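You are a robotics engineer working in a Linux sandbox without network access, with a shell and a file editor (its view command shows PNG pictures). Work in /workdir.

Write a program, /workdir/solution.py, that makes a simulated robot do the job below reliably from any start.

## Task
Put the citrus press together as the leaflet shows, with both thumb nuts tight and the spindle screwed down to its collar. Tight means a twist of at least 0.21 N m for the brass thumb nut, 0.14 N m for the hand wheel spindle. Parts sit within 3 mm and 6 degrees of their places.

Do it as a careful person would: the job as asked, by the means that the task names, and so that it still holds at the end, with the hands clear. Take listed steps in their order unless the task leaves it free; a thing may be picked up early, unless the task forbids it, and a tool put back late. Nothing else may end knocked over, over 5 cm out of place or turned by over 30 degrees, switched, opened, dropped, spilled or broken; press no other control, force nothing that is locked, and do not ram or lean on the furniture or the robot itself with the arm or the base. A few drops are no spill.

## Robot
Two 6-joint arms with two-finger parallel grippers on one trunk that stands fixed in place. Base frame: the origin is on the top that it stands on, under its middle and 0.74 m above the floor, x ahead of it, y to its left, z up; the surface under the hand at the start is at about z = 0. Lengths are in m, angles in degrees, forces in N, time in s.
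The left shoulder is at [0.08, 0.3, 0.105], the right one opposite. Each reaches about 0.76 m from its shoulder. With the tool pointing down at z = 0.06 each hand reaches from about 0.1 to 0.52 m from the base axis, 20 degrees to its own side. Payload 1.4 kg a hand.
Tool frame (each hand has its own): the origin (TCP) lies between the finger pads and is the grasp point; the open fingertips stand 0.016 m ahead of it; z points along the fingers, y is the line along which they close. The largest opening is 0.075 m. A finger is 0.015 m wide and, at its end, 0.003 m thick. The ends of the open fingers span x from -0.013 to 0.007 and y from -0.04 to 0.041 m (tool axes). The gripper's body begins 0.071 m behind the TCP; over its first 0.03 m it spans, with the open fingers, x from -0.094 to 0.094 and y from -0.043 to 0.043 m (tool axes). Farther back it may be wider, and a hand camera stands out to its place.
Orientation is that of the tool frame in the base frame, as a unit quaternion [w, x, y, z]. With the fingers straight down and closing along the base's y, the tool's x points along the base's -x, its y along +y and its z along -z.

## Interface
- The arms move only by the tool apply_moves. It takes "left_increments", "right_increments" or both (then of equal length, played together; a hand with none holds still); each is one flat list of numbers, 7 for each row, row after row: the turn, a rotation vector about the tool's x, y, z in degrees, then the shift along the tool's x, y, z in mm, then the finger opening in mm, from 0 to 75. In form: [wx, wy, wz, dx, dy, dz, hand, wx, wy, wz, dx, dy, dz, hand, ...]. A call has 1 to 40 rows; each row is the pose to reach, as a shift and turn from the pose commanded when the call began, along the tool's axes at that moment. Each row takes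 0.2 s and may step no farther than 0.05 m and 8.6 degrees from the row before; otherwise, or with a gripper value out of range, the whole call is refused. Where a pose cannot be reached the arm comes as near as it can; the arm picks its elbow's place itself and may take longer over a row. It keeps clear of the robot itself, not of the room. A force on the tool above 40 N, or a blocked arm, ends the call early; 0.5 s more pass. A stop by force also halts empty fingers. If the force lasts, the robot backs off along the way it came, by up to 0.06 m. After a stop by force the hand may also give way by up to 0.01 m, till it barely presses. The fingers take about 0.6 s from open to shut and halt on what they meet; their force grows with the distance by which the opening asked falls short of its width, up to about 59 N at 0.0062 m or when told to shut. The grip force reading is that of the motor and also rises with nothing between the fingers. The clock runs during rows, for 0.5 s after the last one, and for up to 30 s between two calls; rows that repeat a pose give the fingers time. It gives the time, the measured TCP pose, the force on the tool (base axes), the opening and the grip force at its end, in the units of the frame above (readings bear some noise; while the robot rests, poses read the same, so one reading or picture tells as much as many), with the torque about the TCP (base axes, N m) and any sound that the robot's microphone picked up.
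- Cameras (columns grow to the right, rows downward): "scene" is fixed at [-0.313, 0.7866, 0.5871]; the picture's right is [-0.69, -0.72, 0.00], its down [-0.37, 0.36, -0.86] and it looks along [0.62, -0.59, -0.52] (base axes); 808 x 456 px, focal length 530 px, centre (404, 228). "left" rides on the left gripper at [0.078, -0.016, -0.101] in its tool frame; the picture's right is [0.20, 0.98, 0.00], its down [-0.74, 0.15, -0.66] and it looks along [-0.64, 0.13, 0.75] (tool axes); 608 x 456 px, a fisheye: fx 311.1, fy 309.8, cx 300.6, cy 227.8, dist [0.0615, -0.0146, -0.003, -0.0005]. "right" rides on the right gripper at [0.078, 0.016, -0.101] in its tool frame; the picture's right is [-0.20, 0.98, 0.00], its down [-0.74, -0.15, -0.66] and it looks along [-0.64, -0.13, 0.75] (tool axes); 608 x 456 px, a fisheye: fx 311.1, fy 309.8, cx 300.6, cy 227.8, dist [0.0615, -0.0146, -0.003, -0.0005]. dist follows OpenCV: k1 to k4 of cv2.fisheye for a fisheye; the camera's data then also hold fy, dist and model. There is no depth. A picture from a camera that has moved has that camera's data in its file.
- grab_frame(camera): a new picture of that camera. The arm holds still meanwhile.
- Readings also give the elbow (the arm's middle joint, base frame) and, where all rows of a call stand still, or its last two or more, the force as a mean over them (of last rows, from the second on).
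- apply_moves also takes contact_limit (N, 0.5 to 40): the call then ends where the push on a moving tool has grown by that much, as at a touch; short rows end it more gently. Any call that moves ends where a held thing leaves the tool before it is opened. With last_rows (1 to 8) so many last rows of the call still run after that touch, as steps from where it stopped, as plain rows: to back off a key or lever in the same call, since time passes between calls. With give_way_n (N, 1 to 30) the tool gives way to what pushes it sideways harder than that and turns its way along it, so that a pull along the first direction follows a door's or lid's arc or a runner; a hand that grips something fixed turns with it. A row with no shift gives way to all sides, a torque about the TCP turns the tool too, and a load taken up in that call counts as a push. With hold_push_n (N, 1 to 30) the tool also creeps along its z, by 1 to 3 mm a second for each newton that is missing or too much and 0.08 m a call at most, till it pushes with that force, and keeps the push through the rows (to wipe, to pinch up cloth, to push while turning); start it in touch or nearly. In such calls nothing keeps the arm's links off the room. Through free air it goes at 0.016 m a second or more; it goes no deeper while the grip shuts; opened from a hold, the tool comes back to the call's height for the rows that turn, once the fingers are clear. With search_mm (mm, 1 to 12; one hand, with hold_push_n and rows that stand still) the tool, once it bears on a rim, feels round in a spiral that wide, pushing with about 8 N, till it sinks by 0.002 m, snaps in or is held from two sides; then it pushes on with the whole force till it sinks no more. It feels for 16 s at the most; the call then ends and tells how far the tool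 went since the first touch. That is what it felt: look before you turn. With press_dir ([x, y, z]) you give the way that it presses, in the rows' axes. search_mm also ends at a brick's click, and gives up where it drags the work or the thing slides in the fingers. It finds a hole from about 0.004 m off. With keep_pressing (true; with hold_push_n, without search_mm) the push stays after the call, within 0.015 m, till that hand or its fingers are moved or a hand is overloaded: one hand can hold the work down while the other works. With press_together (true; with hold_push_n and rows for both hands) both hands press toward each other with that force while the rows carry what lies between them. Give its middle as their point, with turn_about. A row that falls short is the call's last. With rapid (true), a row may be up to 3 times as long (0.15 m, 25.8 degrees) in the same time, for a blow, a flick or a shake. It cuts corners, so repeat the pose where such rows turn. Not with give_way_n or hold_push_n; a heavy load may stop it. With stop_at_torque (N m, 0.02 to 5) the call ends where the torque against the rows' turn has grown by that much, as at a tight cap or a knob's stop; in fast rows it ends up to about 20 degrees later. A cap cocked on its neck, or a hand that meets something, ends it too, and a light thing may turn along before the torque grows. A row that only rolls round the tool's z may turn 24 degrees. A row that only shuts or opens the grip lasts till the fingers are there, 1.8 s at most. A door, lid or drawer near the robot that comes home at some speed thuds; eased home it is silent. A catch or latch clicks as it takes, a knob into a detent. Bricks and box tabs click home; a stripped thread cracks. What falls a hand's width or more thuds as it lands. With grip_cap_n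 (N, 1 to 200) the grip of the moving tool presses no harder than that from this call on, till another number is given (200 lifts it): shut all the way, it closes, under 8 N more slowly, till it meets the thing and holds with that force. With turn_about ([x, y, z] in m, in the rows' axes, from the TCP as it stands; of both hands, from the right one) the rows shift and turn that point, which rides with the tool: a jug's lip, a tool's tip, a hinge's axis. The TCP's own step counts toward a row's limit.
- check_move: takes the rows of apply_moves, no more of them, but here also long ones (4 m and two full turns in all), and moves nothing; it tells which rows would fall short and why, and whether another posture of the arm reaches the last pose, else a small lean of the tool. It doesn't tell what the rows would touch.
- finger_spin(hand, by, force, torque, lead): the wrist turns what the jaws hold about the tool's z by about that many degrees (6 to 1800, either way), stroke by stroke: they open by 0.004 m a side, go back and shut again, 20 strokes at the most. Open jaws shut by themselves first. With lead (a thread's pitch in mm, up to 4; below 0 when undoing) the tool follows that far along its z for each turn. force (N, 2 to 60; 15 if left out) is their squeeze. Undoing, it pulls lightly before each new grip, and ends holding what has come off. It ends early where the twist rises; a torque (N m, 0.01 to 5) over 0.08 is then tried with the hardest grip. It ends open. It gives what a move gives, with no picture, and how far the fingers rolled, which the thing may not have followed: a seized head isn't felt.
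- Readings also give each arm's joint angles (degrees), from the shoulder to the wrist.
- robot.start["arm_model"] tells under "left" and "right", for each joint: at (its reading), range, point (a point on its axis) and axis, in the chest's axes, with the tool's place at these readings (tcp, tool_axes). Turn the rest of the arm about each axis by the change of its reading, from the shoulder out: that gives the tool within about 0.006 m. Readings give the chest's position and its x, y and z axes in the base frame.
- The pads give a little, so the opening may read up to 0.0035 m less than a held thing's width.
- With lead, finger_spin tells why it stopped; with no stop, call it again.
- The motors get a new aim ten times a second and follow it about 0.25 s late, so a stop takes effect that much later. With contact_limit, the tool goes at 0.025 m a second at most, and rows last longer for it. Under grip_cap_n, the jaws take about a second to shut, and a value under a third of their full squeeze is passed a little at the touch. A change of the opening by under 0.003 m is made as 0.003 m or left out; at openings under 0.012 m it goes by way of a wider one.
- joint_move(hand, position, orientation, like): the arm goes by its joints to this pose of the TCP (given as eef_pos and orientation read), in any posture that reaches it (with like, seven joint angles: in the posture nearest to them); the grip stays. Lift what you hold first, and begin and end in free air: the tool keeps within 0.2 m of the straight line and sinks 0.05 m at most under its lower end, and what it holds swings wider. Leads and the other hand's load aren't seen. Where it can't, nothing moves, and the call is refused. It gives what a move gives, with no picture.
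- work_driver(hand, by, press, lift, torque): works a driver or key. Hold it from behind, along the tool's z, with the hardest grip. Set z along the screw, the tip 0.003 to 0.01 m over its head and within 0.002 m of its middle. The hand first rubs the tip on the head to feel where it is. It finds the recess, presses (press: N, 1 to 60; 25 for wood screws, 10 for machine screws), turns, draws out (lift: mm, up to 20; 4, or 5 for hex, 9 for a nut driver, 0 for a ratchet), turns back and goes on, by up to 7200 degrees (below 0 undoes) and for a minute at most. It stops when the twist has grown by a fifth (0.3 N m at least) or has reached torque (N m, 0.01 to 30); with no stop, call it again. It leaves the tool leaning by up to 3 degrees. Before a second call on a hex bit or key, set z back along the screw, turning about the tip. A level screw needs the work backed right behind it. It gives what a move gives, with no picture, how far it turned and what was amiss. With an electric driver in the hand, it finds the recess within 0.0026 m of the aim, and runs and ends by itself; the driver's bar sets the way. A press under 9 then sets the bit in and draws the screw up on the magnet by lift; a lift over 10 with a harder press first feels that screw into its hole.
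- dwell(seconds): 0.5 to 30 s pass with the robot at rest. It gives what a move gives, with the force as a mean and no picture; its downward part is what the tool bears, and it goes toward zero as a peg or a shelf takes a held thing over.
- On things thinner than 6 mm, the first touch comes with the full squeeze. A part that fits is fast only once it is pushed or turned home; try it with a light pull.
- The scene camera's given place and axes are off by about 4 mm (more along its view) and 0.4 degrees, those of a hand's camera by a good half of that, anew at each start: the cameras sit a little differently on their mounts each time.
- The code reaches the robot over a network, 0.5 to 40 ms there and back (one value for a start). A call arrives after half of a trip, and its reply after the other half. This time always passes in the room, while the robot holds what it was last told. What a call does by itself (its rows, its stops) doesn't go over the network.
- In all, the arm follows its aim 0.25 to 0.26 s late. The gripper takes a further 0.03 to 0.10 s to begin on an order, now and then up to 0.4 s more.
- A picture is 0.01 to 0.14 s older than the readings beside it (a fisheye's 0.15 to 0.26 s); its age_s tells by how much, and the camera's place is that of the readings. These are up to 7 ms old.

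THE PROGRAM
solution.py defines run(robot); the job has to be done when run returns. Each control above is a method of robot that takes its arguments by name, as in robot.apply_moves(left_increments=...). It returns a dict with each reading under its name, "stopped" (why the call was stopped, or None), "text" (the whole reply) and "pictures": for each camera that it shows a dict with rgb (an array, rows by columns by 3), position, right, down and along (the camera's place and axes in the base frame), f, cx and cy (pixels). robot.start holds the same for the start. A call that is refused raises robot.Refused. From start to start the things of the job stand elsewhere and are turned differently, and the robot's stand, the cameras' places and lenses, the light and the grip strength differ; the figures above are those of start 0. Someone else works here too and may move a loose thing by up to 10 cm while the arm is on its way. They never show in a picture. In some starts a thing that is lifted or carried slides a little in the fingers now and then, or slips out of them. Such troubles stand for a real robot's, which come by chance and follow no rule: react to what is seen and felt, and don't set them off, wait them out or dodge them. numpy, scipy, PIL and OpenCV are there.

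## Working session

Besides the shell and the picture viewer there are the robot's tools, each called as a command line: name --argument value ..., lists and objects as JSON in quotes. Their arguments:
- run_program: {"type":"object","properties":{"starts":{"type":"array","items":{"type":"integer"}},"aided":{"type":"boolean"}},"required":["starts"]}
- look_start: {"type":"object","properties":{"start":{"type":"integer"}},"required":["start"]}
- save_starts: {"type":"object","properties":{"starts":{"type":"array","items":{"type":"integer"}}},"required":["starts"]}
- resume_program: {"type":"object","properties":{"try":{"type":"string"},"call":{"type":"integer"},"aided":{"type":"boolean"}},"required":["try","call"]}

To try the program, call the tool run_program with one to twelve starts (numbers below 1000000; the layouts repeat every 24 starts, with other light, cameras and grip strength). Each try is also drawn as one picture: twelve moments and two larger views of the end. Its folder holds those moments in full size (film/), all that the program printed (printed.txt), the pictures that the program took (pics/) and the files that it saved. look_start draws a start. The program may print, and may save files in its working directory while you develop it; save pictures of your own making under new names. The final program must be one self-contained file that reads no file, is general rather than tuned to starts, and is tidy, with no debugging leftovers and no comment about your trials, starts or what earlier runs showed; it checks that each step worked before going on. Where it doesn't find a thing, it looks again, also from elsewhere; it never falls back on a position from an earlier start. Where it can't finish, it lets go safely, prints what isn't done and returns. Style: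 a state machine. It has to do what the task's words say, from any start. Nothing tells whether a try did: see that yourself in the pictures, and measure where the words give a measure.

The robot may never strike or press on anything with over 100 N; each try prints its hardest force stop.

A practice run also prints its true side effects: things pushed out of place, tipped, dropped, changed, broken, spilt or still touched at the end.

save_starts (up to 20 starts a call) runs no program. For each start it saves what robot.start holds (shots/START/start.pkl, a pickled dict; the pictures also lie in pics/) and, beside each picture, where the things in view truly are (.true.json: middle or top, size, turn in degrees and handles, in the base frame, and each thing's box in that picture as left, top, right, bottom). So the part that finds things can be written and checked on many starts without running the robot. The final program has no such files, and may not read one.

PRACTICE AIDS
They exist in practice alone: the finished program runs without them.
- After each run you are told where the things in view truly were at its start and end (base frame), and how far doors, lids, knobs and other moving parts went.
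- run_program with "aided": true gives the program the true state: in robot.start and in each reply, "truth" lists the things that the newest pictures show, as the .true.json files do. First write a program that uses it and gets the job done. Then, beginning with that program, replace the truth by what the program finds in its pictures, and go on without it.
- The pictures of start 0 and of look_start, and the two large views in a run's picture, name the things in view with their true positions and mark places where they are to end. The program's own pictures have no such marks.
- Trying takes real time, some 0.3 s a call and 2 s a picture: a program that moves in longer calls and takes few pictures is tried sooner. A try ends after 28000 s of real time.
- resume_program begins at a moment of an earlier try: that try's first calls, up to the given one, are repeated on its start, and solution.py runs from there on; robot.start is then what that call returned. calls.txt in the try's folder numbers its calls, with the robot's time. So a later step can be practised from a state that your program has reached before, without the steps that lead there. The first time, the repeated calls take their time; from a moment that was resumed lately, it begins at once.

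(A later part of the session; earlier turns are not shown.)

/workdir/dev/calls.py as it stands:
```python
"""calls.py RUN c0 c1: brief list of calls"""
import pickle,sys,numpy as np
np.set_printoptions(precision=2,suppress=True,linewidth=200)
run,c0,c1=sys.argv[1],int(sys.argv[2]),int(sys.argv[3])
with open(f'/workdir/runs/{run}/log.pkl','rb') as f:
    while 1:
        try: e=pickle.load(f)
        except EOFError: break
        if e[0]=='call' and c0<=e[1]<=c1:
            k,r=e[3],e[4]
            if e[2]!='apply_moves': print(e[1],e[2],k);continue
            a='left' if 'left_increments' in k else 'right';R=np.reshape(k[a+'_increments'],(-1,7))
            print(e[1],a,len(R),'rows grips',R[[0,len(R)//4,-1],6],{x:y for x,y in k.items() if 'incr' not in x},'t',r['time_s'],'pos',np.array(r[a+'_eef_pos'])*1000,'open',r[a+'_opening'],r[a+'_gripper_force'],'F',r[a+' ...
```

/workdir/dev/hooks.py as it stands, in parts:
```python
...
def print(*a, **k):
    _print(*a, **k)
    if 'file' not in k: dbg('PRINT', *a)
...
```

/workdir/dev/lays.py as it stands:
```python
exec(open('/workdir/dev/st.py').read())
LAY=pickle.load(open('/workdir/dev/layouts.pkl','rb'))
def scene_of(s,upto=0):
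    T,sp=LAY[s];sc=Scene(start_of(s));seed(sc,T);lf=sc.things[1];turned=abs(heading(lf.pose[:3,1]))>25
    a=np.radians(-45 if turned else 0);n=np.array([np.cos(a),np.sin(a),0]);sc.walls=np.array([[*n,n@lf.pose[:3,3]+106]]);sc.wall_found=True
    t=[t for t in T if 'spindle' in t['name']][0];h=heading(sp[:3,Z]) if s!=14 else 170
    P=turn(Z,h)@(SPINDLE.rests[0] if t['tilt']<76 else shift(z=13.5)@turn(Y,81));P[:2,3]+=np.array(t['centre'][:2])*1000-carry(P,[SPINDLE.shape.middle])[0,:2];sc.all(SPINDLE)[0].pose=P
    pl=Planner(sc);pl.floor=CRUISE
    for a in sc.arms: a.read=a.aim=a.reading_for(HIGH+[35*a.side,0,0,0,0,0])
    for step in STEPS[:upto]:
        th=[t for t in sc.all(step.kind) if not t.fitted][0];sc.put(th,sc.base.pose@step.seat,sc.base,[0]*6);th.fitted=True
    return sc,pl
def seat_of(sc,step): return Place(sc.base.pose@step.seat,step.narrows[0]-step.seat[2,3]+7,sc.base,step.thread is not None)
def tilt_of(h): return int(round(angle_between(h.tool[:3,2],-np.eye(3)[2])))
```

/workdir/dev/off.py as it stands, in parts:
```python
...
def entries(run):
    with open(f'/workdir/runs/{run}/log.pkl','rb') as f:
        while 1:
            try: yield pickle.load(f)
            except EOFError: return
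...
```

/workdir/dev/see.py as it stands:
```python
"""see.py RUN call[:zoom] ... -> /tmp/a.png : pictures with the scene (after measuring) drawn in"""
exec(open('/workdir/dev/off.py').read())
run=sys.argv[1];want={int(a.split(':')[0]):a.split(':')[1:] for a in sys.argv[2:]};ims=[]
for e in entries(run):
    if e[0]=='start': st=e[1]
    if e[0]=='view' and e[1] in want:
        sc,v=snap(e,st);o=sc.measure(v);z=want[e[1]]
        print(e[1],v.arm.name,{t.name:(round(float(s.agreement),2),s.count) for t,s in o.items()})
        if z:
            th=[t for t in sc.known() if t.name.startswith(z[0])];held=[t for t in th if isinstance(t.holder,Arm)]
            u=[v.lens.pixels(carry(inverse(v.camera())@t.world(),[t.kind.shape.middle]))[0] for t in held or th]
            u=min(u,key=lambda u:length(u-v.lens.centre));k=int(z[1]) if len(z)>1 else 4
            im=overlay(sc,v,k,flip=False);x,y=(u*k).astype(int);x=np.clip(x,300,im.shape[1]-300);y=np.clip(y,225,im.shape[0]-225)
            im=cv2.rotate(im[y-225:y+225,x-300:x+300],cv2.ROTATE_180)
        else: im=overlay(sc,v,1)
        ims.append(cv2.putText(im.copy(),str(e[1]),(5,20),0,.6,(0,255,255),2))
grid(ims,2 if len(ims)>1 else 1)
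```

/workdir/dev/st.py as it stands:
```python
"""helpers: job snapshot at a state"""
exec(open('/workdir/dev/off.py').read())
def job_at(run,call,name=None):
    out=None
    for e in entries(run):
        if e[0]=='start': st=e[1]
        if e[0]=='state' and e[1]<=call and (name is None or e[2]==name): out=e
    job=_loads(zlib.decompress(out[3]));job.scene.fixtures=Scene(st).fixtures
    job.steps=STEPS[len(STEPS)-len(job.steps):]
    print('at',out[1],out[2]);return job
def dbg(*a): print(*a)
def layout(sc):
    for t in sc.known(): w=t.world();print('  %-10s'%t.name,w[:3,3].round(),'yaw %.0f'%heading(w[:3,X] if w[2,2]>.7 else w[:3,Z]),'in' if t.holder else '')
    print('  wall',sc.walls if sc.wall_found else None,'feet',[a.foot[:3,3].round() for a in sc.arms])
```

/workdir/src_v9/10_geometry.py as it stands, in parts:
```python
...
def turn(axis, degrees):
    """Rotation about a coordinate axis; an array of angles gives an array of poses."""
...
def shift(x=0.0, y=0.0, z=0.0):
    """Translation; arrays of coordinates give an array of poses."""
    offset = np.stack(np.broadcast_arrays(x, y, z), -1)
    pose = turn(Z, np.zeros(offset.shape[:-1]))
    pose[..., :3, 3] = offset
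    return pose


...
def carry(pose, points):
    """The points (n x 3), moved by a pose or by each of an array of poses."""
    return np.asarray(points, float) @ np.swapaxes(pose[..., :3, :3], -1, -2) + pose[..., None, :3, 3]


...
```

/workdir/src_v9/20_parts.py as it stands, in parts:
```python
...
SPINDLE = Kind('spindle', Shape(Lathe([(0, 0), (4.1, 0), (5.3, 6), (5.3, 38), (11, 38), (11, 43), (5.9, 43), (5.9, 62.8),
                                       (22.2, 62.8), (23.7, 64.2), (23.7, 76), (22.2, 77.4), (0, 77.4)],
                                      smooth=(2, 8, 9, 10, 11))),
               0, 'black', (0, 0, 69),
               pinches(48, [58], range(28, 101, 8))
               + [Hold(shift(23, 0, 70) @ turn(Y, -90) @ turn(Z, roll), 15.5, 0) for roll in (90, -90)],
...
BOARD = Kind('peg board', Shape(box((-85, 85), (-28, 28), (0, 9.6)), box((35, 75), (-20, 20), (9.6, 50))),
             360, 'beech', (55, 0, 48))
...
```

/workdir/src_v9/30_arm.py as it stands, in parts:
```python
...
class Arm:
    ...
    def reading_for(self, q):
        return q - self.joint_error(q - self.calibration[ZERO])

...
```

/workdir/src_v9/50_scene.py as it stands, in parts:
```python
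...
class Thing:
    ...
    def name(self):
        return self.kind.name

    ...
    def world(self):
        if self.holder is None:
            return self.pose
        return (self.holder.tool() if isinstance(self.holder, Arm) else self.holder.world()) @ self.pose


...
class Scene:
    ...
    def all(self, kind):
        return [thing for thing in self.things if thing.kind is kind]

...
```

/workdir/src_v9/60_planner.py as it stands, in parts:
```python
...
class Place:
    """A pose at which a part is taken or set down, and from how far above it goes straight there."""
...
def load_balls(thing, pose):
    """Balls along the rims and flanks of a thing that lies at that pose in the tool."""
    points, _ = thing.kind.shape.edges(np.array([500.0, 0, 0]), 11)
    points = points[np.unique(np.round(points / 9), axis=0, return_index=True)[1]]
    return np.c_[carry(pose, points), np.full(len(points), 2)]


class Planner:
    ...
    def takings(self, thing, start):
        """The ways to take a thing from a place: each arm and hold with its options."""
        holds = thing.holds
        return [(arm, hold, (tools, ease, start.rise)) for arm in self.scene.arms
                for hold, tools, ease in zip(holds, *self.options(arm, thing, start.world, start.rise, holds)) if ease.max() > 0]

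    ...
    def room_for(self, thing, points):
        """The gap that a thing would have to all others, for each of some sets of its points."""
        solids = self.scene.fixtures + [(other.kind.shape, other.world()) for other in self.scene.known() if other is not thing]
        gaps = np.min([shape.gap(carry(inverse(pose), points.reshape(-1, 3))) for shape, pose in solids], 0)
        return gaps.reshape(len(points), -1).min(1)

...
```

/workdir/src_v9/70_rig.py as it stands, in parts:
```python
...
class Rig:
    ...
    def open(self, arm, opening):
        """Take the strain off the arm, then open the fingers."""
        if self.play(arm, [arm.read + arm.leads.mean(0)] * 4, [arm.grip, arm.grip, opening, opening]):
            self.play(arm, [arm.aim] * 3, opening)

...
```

View /workdir/runs/019_start42/film.png

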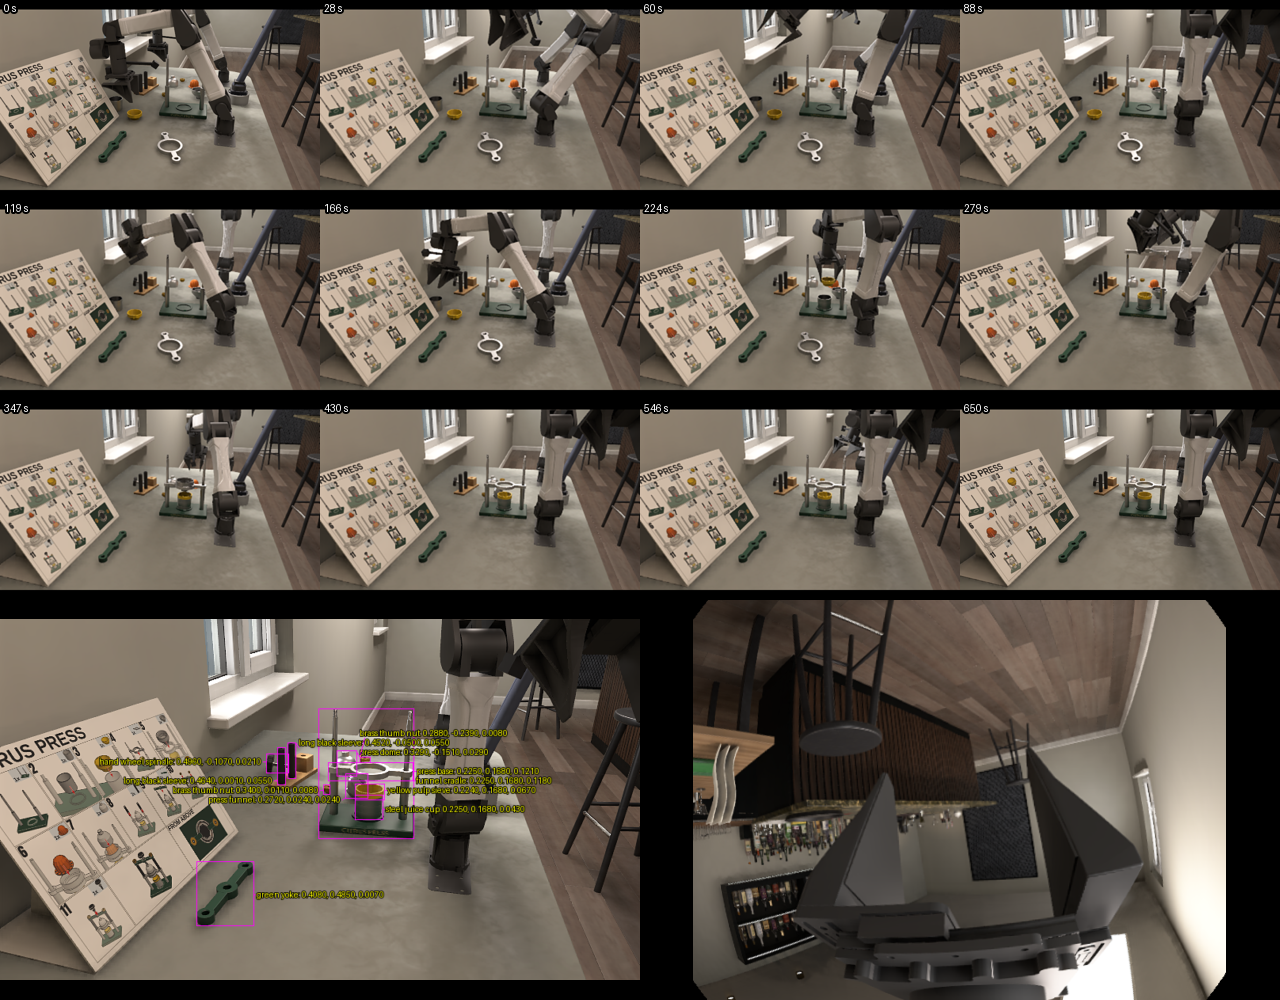

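```bash
cd /workdir && python3 dev/calls.py 019_start42 181 204 | cut -c1-260; python3 - <<'E'
exec(open('/workdir/dev/off.py').read())
for e in entries('019_start42'):
    if e[0]=='view' and 176<e[1]<215:
        print(e[1],[(t['name'][-6:],(np.array(t['centre'])*1000).round().tolist(),t['tilt']) for t in e[3] if t['name'] in('press funnel','orange reamer cone','funnel cradle','press base')])
E
python3 dev/see.py 019_start42 184 192 193 195 197 202
```

```text
181 grab_frame {'camera': 'right'}
182 left 8 rows grips [0. 0. 0.] {} t 380.9 pos [219.5 158.5 176.3] open 0.0454 60.1 F [-1.5, 0.3, -1.2]  []
183 left 6 rows grips [0. 0. 0.] {} t 382.7 pos [219.9 158.6 172.1] open 0.0454 59.6 F [-1.4, 1.5, -1.1]  []
184 grab_frame {'camera': 'left'}
185 left 6 rows grips [0. 0. 0.] {} t 385.1 pos [219.9 157.5 170.4] open 0.0451 59.7 F [-2.9, -1.2, 1.2]  []
186 left 3 rows grips [0. 0. 0.] {} t 386.3 pos [220.2 157.2 169.6] open 0.0451 59.6 F [-2.8, -2.3, 4.0]  []
187 left 3 rows grips [0. 0. 0.] {} t 387.4 pos [220.4 157.2 169.4] open 0.0451 59.8 F [-3.8, 2.0, -0.6]  []
188 left 3 rows grips [0. 0. 0.] {} t 388.6 pos [220.5 157.5 169.4] open 0.0451 60.1 F [-4.9, 0.8, 0.2]  []
189 left 3 rows grips [0. 0. 0.] {} t 389.7 pos [220.4 157.  169.5] open 0.0451 59.1 F [-4.2, 1.1, 0.5]  []
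190 left 4 rows grips [ 0.  0. 54.] {} t 391.2 pos [217.4 154.6 170.5] open 0.054 0.1 F [-5.3, -0.7, 1.3]  []
191 left 10 rows grips [54. 54. 54.] {} t 393.7 pos [228.  174.7 211.8] open 0.0543 0.1 F [1.2, 0.3, 1.0]  []
192 grab_frame {'camera': 'right'}
193 grab_frame {'camera': 'left'}
194 left 8 rows grips [75. 75. 75.] {} t 397.2 pos [212.9 141.6 220.9] open 0.0751 0.0 F [0.2, 0.6, 2.6]  []
195 grab_frame {'camera': 'left'}
196 right 5 rows grips [75. 75. 75.] {} t 399.3 pos [292.6 132.1 178.8] open 0.0751 0.1 F [-5.4, -4.2, -2.3]  []
197 grab_frame {'camera': 'right'}
198 right 34 rows grips [75. 75. 75.] {} t 407.1 pos [ -47.8 -616.   360.5] open 0.0751 0.1 F [-0.1, -1.3, -0.5]  []
199 left 4 rows grips [75. 75. 75.] {} t 408.4 pos [213.9 142.5 219.7] open 0.0751 0.0 F [-1.7, -0.3, 0.9]  []
200 left 8 rows grips [54. 54. 54.] {} t 410.6 pos [215.  151.8 206.4] open 0.054 0.0 F [2.0, 2.4, -3.2]  []
201 left 6 rows grips [54. 54. 54.] {} t 412.4 pos [213.6 151.5 182.7] open 0.054 0.1 F [-1.8, 1.8, -2.5]  []
202 grab_frame {'camera': 'left'}
203 left 16 rows grips [75. 75. 75.] {} t 417.2 pos [ 99.8  16.6 193.5] open 0.0751 0.1 F [-4.1, 3.2, -3.1]  []
204 grab_frame {'camera': 'left'}
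177 [('s base', [225.0, 169.0, 121.0], 0), ('cradle', [225.0, 168.0, 118.0], 0), ('funnel', [225.0, 168.0, 118.0], 0), ('r cone', [223.0, 170.0, 166.0], 0)]
178 [('s base', [225.0, 169.0, 121.0], 0), ('cradle', [225.0, 168.0, 118.0], 0), ('funnel', [225.0, 168.0, 118.0], 0), ('r cone', [223.0, 170.0, 166.0], 0)]
180 [('s base', [225.0, 169.0, 121.0], 0), ('cradle', [225.0, 168.0, 118.0], 0), ('funnel', [225.0, 168.0, 118.0], 0), ('r cone', [224.0, 168.0, 166.0], 1)]
181 [('s base', [225.0, 169.0, 121.0], 0), ('cradle', [225.0, 168.0, 118.0], 0), ('funnel', [225.0, 168.0, 118.0], 0), ('r cone', [224.0, 168.0, 166.0], 1)]
184 [('s base', [225.0, 169.0, 121.0], 0), ('cradle', [225.0, 168.0, 118.0], 0), ('funnel', [225.0, 168.0, 118.0], 0), ('r cone', [225.0, 169.0, 150.0], 1)]
192 [('s base', [225.0, 168.0, 121.0], 0), ('cradle', [224.0, 167.0, 118.0], 0), ('funnel', [223.0, 167.0, 118.0], 0), ('r cone', [222.0, 165.0, 148.0], 0)]
193 [('s base', [225.0, 168.0, 121.0], 0), ('cradle', [224.0, 167.0, 118.0], 0), ('funnel', [223.0, 167.0, 118.0], 0), ('r cone', [222.0, 165.0, 148.0], 0)]
195 [('s base', [225.0, 168.0, 121.0], 0), ('cradle', [224.0, 167.0, 118.0], 0), ('funnel', [223.0, 167.0, 118.0], 0), ('r cone', [222.0, 165.0, 148.0], 0)]
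197 [('s base', [225.0, 168.0, 121.0], 0), ('cradle', [224.0, 167.0, 118.0], 0), ('funnel', [223.0, 167.0, 118.0], 0), ('r cone', [222.0, 165.0, 148.0], 0)]
202 [('s base', [225.0, 168.0, 121.0], 0), ('cradle', [224.0, 167.0, 118.0], 0), ('funnel', [223.0, 167.0, 118.0], 0), ('r cone', [222.0, 165.0, 148.0], 0)]
204 [('s base', [225.0, 168.0, 121.0], 0), ('cradle', [225.0, 168.0, 118.0], 0), ('funnel', [275.0, 40.0, 26.0], 53), ('r cone', [13.0, -79.0, 23.0], 112)]
206 [('s base', [225.0, 168.0, 121.0], 0), ('cradle', [225.0, 168.0, 118.0], 0), ('funnel', [272.0, 24.0, 24.0], 51), ('r cone', [13.0, -83.0, 23.0], 111)]
208 [('s base', [225.0, 168.0, 121.0], 0), ('cradle', [225.0, 168.0, 118.0], 0), ('funnel', [272.0, 24.0, 24.0], 51), ('r cone', [13.0, -83.0, 23.0], 111)]
211 [('s base', [225.0, 168.0, 121.0], 0), ('cradle', [225.0, 168.0, 118.0], 0), ('funnel', [272.0, 24.0, 24.0], 51), ('r cone', [13.0, -83.0, 23.0], 111)]
213 [('s base', [225.0, 168.0, 121.0], 0), ('cradle', [225.0, 168.0, 118.0], 0), ('funnel', [272.0, 24.0, 24.0], 51), ('r cone', [13.0, -83.0, 23.0], 111)]
184 left {'base': (0.55, 181), 'leaflet': (0.54, 185), 'peg board': (0.65, 35), 'sieve': (0.6, 115), 'cone': (0.34, 106), 'nut': (0.31, 19), 'sleeve': (0.42, 29), 'cradle': (0.47, 266), 'funnel': (0.54, 189), 'cup': (0.41, 34), 'dome': (0.47, 37)}
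192 right {'base': (0.68, 337), 'leaflet': (0.48, 204), 'yoke': (0.51, 114), 'sieve': (0.59, 115), 'cone': (0.63, 40), 'cradle': (0.4, 214), 'funnel': (0.3, 150), 'cup': (0.6, 44)}
193 left {'base': (0.55, 240), 'leaflet': (0.51, 207), 'peg board': (0.66, 86), 'yoke': (0.69, 19), 'sieve': (0.53, 70), 'cone': (0.36, 103), 'nut': (0.46, 31), 'sleeve': (0.51, 48), 'spindle': (0.42, 27), 'cradle': (0.44, 230), 'funnel': (0.23, 190), 'cup': (0.47, 24), 'dome': (0.49, 50)}
195 left {'base': (0.49, 130), 'leaflet': (0.55, 174), 'peg board': (0.67, 103), 'yoke': (0.65, 17), 'sieve': (0.62, 17), 'cone': (0.32, 90), 'nut': (0.57, 31), 'sleeve': (0.57, 50), 'cradle': (0.35, 130), 'funnel': (0.21, 200), 'dome': (0.5, 54)}
197 right {'base': (0.64, 270), 'leaflet': (0.45, 181), 'yoke': (0.47, 120), 'sieve': (0.66, 119), 'cone': (0.12, 59), 'cradle': (0.43, 263), 'funnel': (0.26, 155), 'cup': (0.7, 35)}
202 left {'base': (0.48, 172), 'leaflet': (0.52, 110), 'peg board': (0.72, 166), 'yoke': (0.6, 125), 'sieve': (0.64, 64), 'cone': (0.3, 134), 'nut': (0.77, 43), 'sleeve': (0.65, 58), 'spindle': (0.37, 45), 'cradle': (0.33, 164), 'funnel': (0.28, 179), 'cup': (0.64, 15), 'dome': (0.41, 15)}
```

View /tmp/a.png

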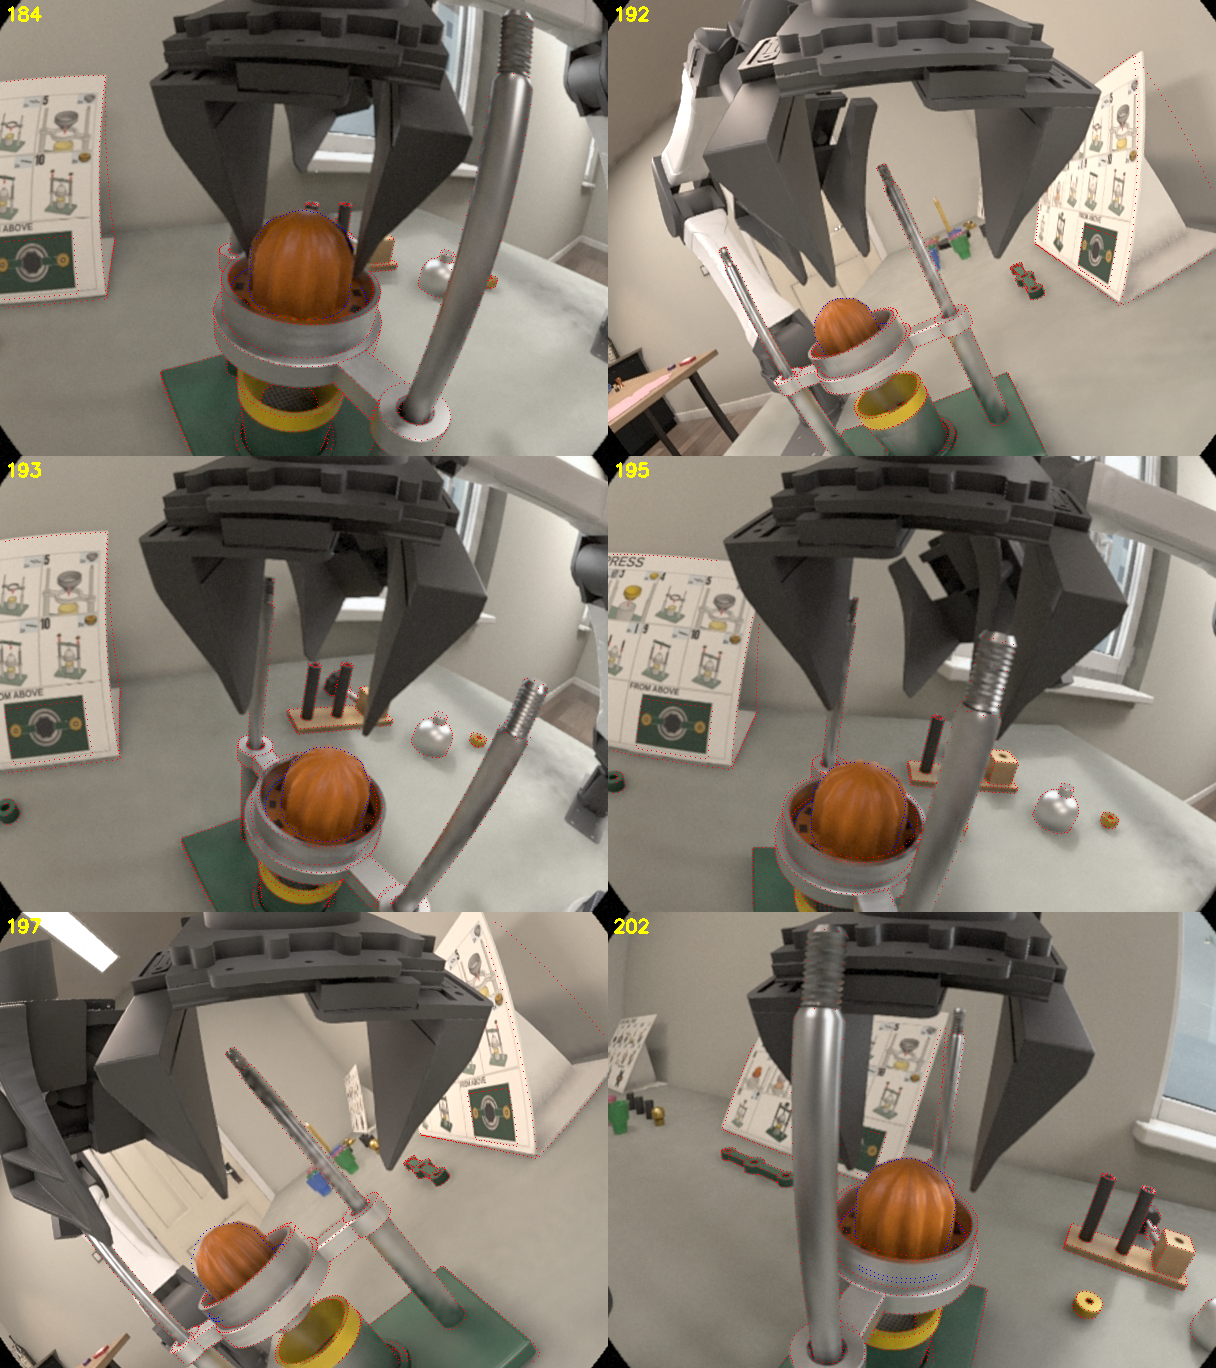

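```bash
cd /workdir && python3 dev/see.py 019_start42 181:cone:3 184:cone:3 193:cone:3 202:cone:3 >/dev/null; cp /tmp/a.png /tmp/b.png; grep -n 'see' runs/019_start42/dbg.txt | awk -F'[][ ]' '$2>=172 && $2<=202' | cut -c1-150
```

```text
189:[173 361s]     see 173 l cone:0.48
190:[173 361s]     see 173 l cone:0.48
191:[173 361s]     see 173 l cone:0.48
192:[173 361s]     see 173 l cone:0.48
193:[173 361s]     see 173 l nut:0.54 dome:0.38
196:[177 375s]     see 177 l cone:0.41
197:[177 375s]     see 177 l cone:0.41
198:[177 375s]     see 177 l cone:0.43
199:[177 375s]     see 177 l cone:0.43
200:[177 375s]     see 177 l base:0.61 leaf:0.55 peg :0.64 siev:0.54 nut:0.39 slee:0.39 crad:0.45 funn:0.51 cup:0.47 dome:0.43
202:[178 375s]     see 178 r cone:0.53
203:[178 375s]     see 178 r base:0.70 leaf:0.51 yoke:0.45 siev:0.56 crad:0.46 funn:0.53 cup:0.66
205:[180 378s]     see 180 l cone:0.42
206:[180 378s]     see 180 l cone:0.43
207:[180 378s]     see 180 l cone:0.42
208:[180 378s]     see 180 l cone:0.42
209:[180 378s]     see 180 l base:0.60 leaf:0.55 peg :0.64 siev:0.60 nut:0.48 slee:0.32 crad:0.46 funn:0.56 cup:0.46 dome:0.43
211:[181 378s]     see 181 r cone:0.56
212:[181 378s]     see 181 r base:0.70 leaf:0.48 yoke:0.48 siev:0.58 crad:0.45 funn:0.55 cup:0.66
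217:[184 383s]     see 184 l cone:0.34
218:[184 383s]     see 184 l cone:0.34
219:[184 383s]     see 184 l cone:0.39
220:[184 383s]     see 184 l cone:0.40
221:[184 383s]     see 184 l base:0.55 leaf:0.54 peg :0.65 siev:0.60 nut:0.31 slee:0.19 slee:0.41 crad:0.48 funn:0.54 cup:0.41 dome:0.47
226:[192 394s]     see 192 r cone:0.62
227:[192 394s]     see 192 r base:0.68 leaf:0.48 yoke:0.51 siev:0.59 crad:0.40 funn:0.30 cup:0.60
228:[193 394s]     see 193 l cone:0.32
229:[193 394s]     see 193 l cone:0.32
230:[193 394s]     see 193 l cone:0.31
231:[193 394s]     see 193 l base:0.55 leaf:0.51 peg :0.66 yoke:0.68 siev:0.54 nut:0.45 slee:0.63 slee:0.51 spin:0.42 crad:0.45 funn:0.23 cup:0.46 dom
233:[195 397s]     see 195 l cone:0.30
234:[195 397s]     see 195 l cone:0.33
235:[195 397s]     see 195 l cone:0.29
236:[195 397s]     see 195 l base:0.49 leaf:0.55 peg :0.67 yoke:0.65 siev:0.61 nut:0.58 slee:0.57 crad:0.36 funn:0.19 dome:0.51
237:[197 399s]     see 197 r cone:0.50
238:[197 399s]     see 197 r cone:0.49
239:[197 399s]     see 197 r cone:0.51
240:[197 399s]     see 197 r base:0.54 leaf:0.45 yoke:0.48 siev:0.64 crad:0.41 funn:0.26 cup:0.70
246:[202 412s]     see 202 l cone:0.30
247:[202 412s]     see 202 l cone:0.30
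248:[202 412s]     see 202 l cone:0.30
249:[202 412s]     see 202 l base:0.48 leaf:0.53 peg :0.72 yoke:0.60 siev:0.64 nut:0.77 slee:0.67 slee:0.65 spin:0.38 crad:0.33 funn:0.28 cup:0.64 dom
```

```bash
cd /workdir && grep -v -E '    see|stroke|in hand' runs/019_start59/dbg.txt | cut -c1-170 | awk -F'[][ ]' '$2>=540' | head -70; python3 - <<'E'
exec(open('/workdir/dev/off.py').read())
last=None
for e in entries('019_start59'):
    if e[0]=='view':
        t=[((np.array(t['centre'])*1000).round().tolist(),t['yaw'],t['tilt']) for t in e[3] if 'spindle' in t['name']]
        if t and t!=last: print(e[1],t);last=t
E
```

```text
[541 1318s] choose cpu 91
[541 1318s] take_up cpu 91
[544 1332s]   swing left tilt 38 97.5
[546 1335s] screw cpu 92
[558 1390s]   height 4.96 of 4.60 [([192, 235, 236], 61.0, 0), ([286, 126, 240], -42.0, 0)]
[569 1444s]   height 3.37 of 3.27 [([192, 235, 236], 61.0, 0), ([286, 126, 239], -142.0, 0)]
[580 1499s]   height 1.62 of 1.68 [([192, 236, 236], 61.0, 0), ([286, 126, 237], 108.0, 0)]
[591 1553s]   height 0.53 of -0.07 [([192, 236, 236], 61.0, 0), ([286, 126, 236], 148.0, 0)]
[598 1586s]   height 0.39 of -0.49 [([192, 236, 236], 61.0, 0), ([286, 126, 236], 146.0, 0)]
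[598 1586s] tighten cpu 94
[602 1603s]   tighten True swung 28 Tz -0.10 - 0.09 grip 58.6
[606 1609s]     [([192, 236, 236], 61.0, 0), ([286, 126, 236], 119.0, 0)]
[608 1612s]   tighten True swung 3 Tz 0.04 - 0.09 grip 57.9
[610 1613s]     [([192, 236, 236], 61.0, 0), ([286, 126, 236], 117.0, 0)]
[611 1615s] check cpu 95
[612 1615s]   sits rise 0.4 aside 0.3 tilt 0.5 [([192, 236, 236], 61.0, 0), ([286, 126, 236], 117.0, 0)]
[612 1615s]   sits rise 0.4 aside 0.3 tilt 0.5 [([192, 236, 236], 61.0, 0), ([286, 126, 236], 117.0, 0)]
[612 1615s] choose cpu 95
[612 1615s] PRINT Looking again for the spindle.
[612 1615s] search cpu 95
[618 1631s] choose cpu 98
[618 1631s] reach spindle right tilt 26 w 75.0  cpu 99
[622 1649s] PRINT reach: the right arm cannot reach there
[622 1649s] recover cpu 100
[623 1651s] choose cpu 100
[623 1651s] PRINT Looking again for the spindle.
[623 1651s] search cpu 100
[629 1665s] choose cpu 103
[629 1665s] reach spindle right tilt 27 w 75.0  cpu 104
[651 1713s] PRINT reach: the fingers do not get round the spindle
[651 1713s] recover cpu 107
[652 1715s] choose cpu 107
[652 1715s] PRINT Looking again for the spindle.
[652 1715s] search cpu 107
[658 1728s] choose cpu 109
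[658 1728s] reach spindle right tilt 28 w 75.0  cpu 111
[661 1738s] PRINT reach: the right arm cannot reach there
[661 1738s] recover cpu 111
[662 1740s] choose cpu 111
[662 1740s] PRINT Looking again for the spindle.
[662 1740s] search cpu 111
[668 1759s] choose cpu 114
[668 1759s] reach spindle right tilt 27 w 75.0  cpu 115
[680 1782s] push_aside cpu 116
[682 1789s] PRINT Looking again for the spindle.
[682 1789s] search cpu 116
[688 1800s] choose cpu 119
[688 1800s] finish cpu 119
[689 1807s] PRINT Not done: spindle
7 [([569.0, 37.0, 16.0], 82.0, 72)]
264 [([568.0, 37.0, 16.0], 91.0, 72)]
302 [([568.0, 37.0, 16.0], 92.0, 72)]
684 [([574.0, 33.0, 16.0], 26.0, 72)]
```

```bash
cd /workdir && grep -n 'see' runs/019_start59/dbg.txt | awk -F'[][ ]' '$2>=618' | grep spin | awk '{print $4}' | uniq | tr '\n' ' '; python3 dev/see.py 019_start59 621:spindle:3 634:spindle:3 640:spindle:3 677:spindle:3 ; python3 - <<'E'
exec(open('/workdir/dev/st.py').read())
j=job_at('019_start59',612,'choose');layout(j.scene)
E
```

```text
622 632 637 639 641 643 645 661 670 676 at 612 choose
  base       [236. 183.   0.] yaw 131 
  leaflet    [591. 581.   0.] yaw -90 
  peg board  [527.  76.  -0.] yaw -116 
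  yoke       [235. 184. 214.] yaw -49 in
  sieve      [237. 183.  54.] yaw -94 in
  cone       [235. 183. 128.] yaw -4 in
  nut        [189. 238. 228.] yaw 131 in
  nut        [283. 129. 229.] yaw 131 in
  sleeve     [283. 129. 124.] yaw -147 in
  sleeve     [189. 237. 124.] yaw -34 in
  spindle    [586.  68.   4.] yaw -124 
  cradle     [235. 183. 113.] yaw -49 in
  funnel     [235. 183.  96.] yaw 26 in
  cup        [236. 183.  18.] yaw -64 in
  dome       [235. 182. 131.] yaw 93 in
  wall [[  1.  -0.   0. 697.]] feet [array([ 60., 300.,  -0.]), array([  60., -300.,   -0.])]Traceback (most recent call last):
  File "/workdir/dev/see.py", line 17, in <module>
    grid(ims,2 if len(ims)>1 else 1)
    ~~~~^^^^^^^^^^^^^^^^^^^^^^^^^^^^
  File "<string>", line 29, in grid
ValueError: max() iterable argument is empty
```

```bash
cd /workdir && python3 dev/see.py 019_start59 622 632:spindle:3 670 676:spindle:3; ls runs/019_start59/pics | tail -30 | tr '\n' ' '
```

```text
622 right {'leaflet': (0.43, 204), 'peg board': (0.63, 76), 'spindle': (0.27, 53)}
632 right {'leaflet': (0.46, 207), 'peg board': (0.56, 86), 'spindle': (0.27, 65)}
670 right {'leaflet': (0.33, 87), 'peg board': (0.7, 101), 'spindle': (0.32, 70)}
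676 right {'leaflet': (0.26, 47), 'peg board': (0.54, 310), 'spindle': (0.25, 51)}
701_right.json 701_right.png 703_right.json 703_right.png 705_right.json 705_right.png 714_right.json 714_right.png 716_right.json 716_right.png 719_right.json 719_right.png 722_right.json 722_right.png 725_right.json 725_right.png 727_right.json 727_right.png 729_right.json 729_right.png 731_right.json 731_right.png 737_right.json 737_right.png 745_right.json 745_right.png 747_right.json 747_right.png 749_right.json 749_right.png 
```

View /tmp/a.png

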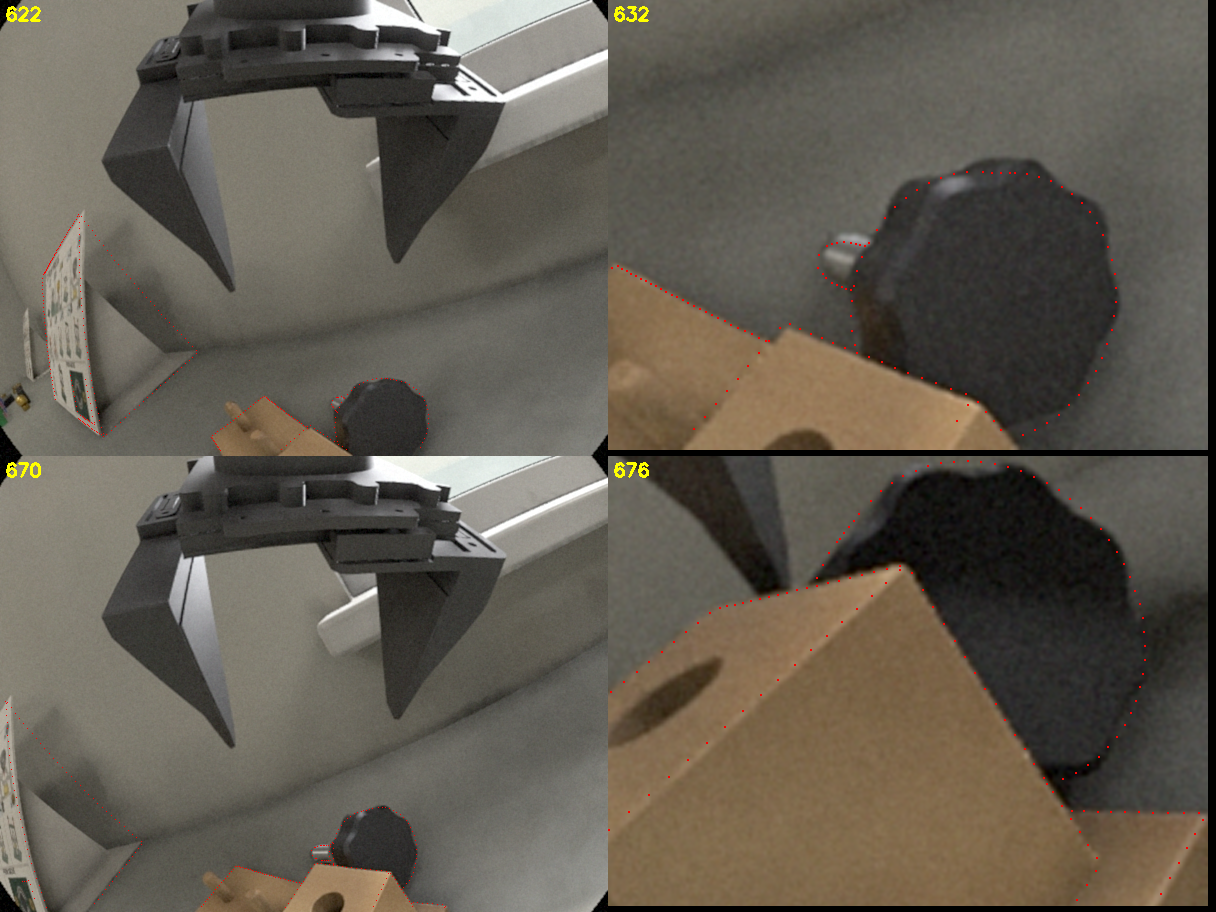

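```bash
cd /workdir && cat > /tmp/b.py <<'E'
exec(open('/workdir/dev/lays.py').read())
import glob
for run in sorted(glob.glob('/workdir/runs/01[5-9]_*')):
    P=set()
    try:
        for e in entries(run.split('/')[-1]):
            if e[0]=='view':
                P|={(tuple(np.round(np.array(t['centre'])*1000).astype(int).tolist()),t['yaw']) for t in e[3] or [] if 'board' in t['name']}
    except Exception as x: continue
    if len(P)>1: print(run,P)
sc,pl=scene_of(11,11);sp=sc.all(SPINDLE)[0];b=sc.all(BOARD)[0];P=b.pose.copy()
for a in sc.arms: a.read=a.aim=a.reading_for(a.aside)
for d in (25,38):
  for h in range(0,360,30):
    o=[]
    for yaw in (0,-15,15):
        b.pose=turn(Z,h)@shift(d)@turn(Z,-h)@P@turn(Z,yaw)
        gap=pl.room_for(b,carry(b.pose[None],load_balls(b,shift())[:,:3]))[0]
        tk=pl.takings(sp,Place(sp.world()))
        o.append('gap %3.0f n %2d ease %4.1f %s'%(gap,len(tk),max([t[2][1].max() for t in tk],default=0),''.join({t[0].name[0] for t in tk})))
    print(d,h,o)
E
python3 /tmp/b.py
```

```text
/workdir/runs/015_start1 {((469, -97, 25), -108.0), ((468, -97, 25), -107.0), ((467, -95, 25), -107.0)}
/workdir/runs/015_start11 {((530, 76, 25), -116.0), ((529, 75, 25), -116.0), ((530, 75, 25), -116.0), ((531, 76, 25), -116.0)}
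/workdir/runs/015_start2 {((399, -96, 25), -95.0), ((398, -96, 25), -95.0)}
/workdir/runs/015_start3 {((472, -387, 25), -98.0), ((473, -387, 25), -99.0), ((473, -388, 25), -98.0)}
/workdir/runs/015_start4 {((306, -86, 25), -126.0), ((304, -84, 25), -125.0), ((305, -85, 25), -125.0)}
/workdir/runs/015_start7 {((375, -190, 25), -81.0), ((374, -192, 25), -80.0), ((373, -191, 25), -80.0)}
/workdir/runs/015_start8 {((453, -32, 25), -94.0), ((452, -32, 25), -94.0)}
/workdir/runs/017_start12 {((427, 27, 25), -88.0), ((426, 28, 25), -88.0), ((427, 27, 25), -89.0)}
/workdir/runs/017_start13 {((447, -66, 25), -66.0), ((449, -67, 25), -67.0), ((449, -67, 25), -66.0)}
/workdir/runs/017_start15 {((404, -121, 25), -64.0), ((403, -121, 25), -64.0), ((403, -120, 25), -63.0)}
/workdir/runs/017_start16 {((347, -223, 25), -89.0), ((346, -223, 25), -89.0), ((348, -224, 25), -90.0), ((347, -223, 25), -90.0)}
/workdir/runs/017_start17 {((243, -85, 25), -148.0), ((243, -84, 25), -148.0)}
/workdir/runs/017_start18 {((444, -58, 25), -102.0), ((445, -58, 25), -101.0), ((449, -60, 25), -103.0), ((447, -58, 25), -103.0)}
/workdir/runs/017_start19 {((402, -298, 25), -92.0), ((404, -298, 25), -93.0), ((405, -297, 25), -93.0)}
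/workdir/runs/017_start20 {((476, 107, 25), -109.0), ((476, 108, 25), -109.0), ((474, 108, 25), -108.0)}
/workdir/runs/017_start21 {((528, -192, 25), -111.0), ((527, -192, 25), -110.0), ((529, -192, 25), -111.0)}
/workdir/runs/017_start23 {((369, 10, 25), -112.0), ((370, 10, 25), -112.0)}
/workdir/runs/018_start24 {((420, -142, 25), -89.0), ((420, -142, 25), -88.0)}
/workdir/runs/018_start25 {((469, -97, 25), -108.0), ((468, -96, 25), -107.0)}
/workdir/runs/018_start27 {((472, -387, 25), -98.0), ((473, -388, 25), -98.0), ((473, -387, 25), -98.0)}
/workdir/runs/018_start28 {((304, -84, 25), -124.0), ((305, -85, 25), -125.0)}
/workdir/runs/018_start30 {((507, 23, 25), -118.0), ((509, 22, 25), -119.0), ((508, 22, 25), -118.0)}
/workdir/runs/018_start32 {((446, -33, 25), -90.0), ((452, -32, 25), -94.0), ((452, -32, 25), -93.0)}
/workdir/runs/018_start34 {((398, -358, 25), -105.0), ((399, -358, 25), -106.0), ((397, -358, 25), -106.0)}
/workdir/runs/018_start41 {((242, -84, 25), -147.0), ((243, -85, 25), -148.0), ((243, -84, 25), -148.0)}
/workdir/runs/019_start36 {((426, 28, 25), -88.0), ((427, 27, 25), -89.0)}
/workdir/runs/019_start37 {((448, -66, 25), -66.0), ((449, -67, 25), -67.0), ((449, -67, 25), -66.0)}
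/workdir/runs/019_start38 {((424, 27, 25), -107.0), ((423, 28, 25), -107.0)}
/workdir/runs/019_start39 {((404, -121, 25), -64.0), ((403, -121, 25), -64.0), ((403, -120, 25), -63.0)}
/workdir/runs/019_start40 {((348, -223, 25), -90.0), ((347, -224, 25), -89.0), ((348, -224, 25), -90.0)}
/workdir/runs/019_start43 {((404, -298, 25), -93.0), ((405, -297, 25), -93.0)}
/workdir/runs/019_start44 {((476, 107, 25), -109.0), ((483, 104, 25), -111.0), ((475, 107, 25), -109.0)}
/workdir/runs/019_start45 {((528, -192, 25), -111.0), ((529, -192, 25), -111.0)}
/workdir/runs/019_start46 {((376, -28, 25), -76.0), ((376, -27, 25), -76.0), ((377, -28, 25), -77.0)}
/workdir/runs/019_start47 {((369, 10, 25), -112.0), ((370, 10, 25), -112.0)}
/workdir/runs/019_start59 {((528, 74, 25), -116.0), ((531, 76, 25), -116.0)}
25 0 ['gap  -4 n  0 ease  0.0 ', 'gap  -4 n  0 ease  0.0 ', 'gap  -5 n  0 ease  0.0 ']
25 30 ['gap  -4 n  0 ease  0.0 ', 'gap   4 n  0 ease  0.0 ', 'gap  -7 n  0 ease  0.0 ']
25 60 ['gap   1 n  0 ease  0.0 ', 'gap  14 n  0 ease  0.0 ', 'gap  -6 n  0 ease  0.0 ']
25 90 ['gap  11 n  0 ease  0.0 ', 'gap  26 n  0 ease  0.0 ', 'gap  -4 n  0 ease  0.0 ']
25 120 ['gap  20 n  0 ease  0.0 ', 'gap  32 n  0 ease  0.0 ', 'gap   4 n  0 ease  0.0 ']
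25 150 ['gap  24 n  0 ease  0.0 ', 'gap  33 n  0 ease  0.0 ', 'gap   9 n  0 ease  0.0 ']
25 180 ['gap  22 n  0 ease  0.0 ', 'gap  28 n  0 ease  0.0 ', 'gap  10 n  0 ease  0.0 ']
25 210 ['gap  14 n  0 ease  0.0 ', 'gap  17 n  0 ease  0.0 ', 'gap   5 n  0 ease  0.0 ']
25 240 ['gap   3 n  0 ease  0.0 ', 'gap   6 n  0 ease  0.0 ', 'gap  -3 n  0 ease  0.0 ']
25 270 ['gap  -4 n  0 ease  0.0 ', 'gap  -2 n  0 ease  0.0 ', 'gap  -8 n  0 ease  0.0 ']
25 300 ['gap  -6 n  0 ease  0.0 ', 'gap  -6 n  0 ease  0.0 ', 'gap  -5 n  0 ease  0.0 ']
25 330 ['gap  -6 n  0 ease  0.0 ', 'gap  -6 n  0 ease  0.0 ', 'gap  -4 n  0 ease  0.0 ']
38 0 ['gap  -6 n  0 ease  0.0 ', 'gap  -4 n  0 ease  0.0 ', 'gap  -4 n  0 ease  0.0 ']
38 30 ['gap  -7 n  0 ease  0.0 ', 'gap   2 n  0 ease  0.0 ', 'gap  -6 n  0 ease  0.0 ']
38 60 ['gap   2 n  0 ease  0.0 ', 'gap  17 n  0 ease  0.0 ', 'gap  -2 n  0 ease  0.0 ']
38 90 ['gap  16 n  0 ease  0.0 ', 'gap  34 n  0 ease  0.0 ', 'gap   3 n  0 ease  0.0 ']
38 120 ['gap  30 n  0 ease  0.0 ', 'gap  44 n  0 ease  0.0 ', 'gap  12 n  0 ease  0.0 ']
38 150 ['gap  36 n  0 ease  0.0 ', 'gap  45 n  0 ease  0.0 ', 'gap  21 n  0 ease  0.0 ']
38 180 ['gap  32 n  0 ease  0.0 ', 'gap  37 n  0 ease  0.0 ', 'gap  22 n  0 ease  0.0 ']
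38 210 ['gap  20 n  0 ease  0.0 ', 'gap  22 n  0 ease  0.0 ', 'gap  14 n  0 ease  0.0 ']
38 240 ['gap   4 n  0 ease  0.0 ', 'gap   4 n  0 ease  0.0 ', 'gap   0 n  0 ease  0.0 ']
38 270 ['gap  -4 n  0 ease  0.0 ', 'gap  -6 n  0 ease  0.0 ', 'gap  -3 n  0 ease  0.0 ']
38 300 ['gap  -5 n  0 ease  0.0 ', 'gap  -4 n  0 ease  0.0 ', 'gap  -8 n  0 ease  0.0 ']
38 330 ['gap  -4 n  0 ease  0.0 ', 'gap  -6 n  0 ease  0.0 ', 'gap  -4 n  0 ease  0.0 ']
```

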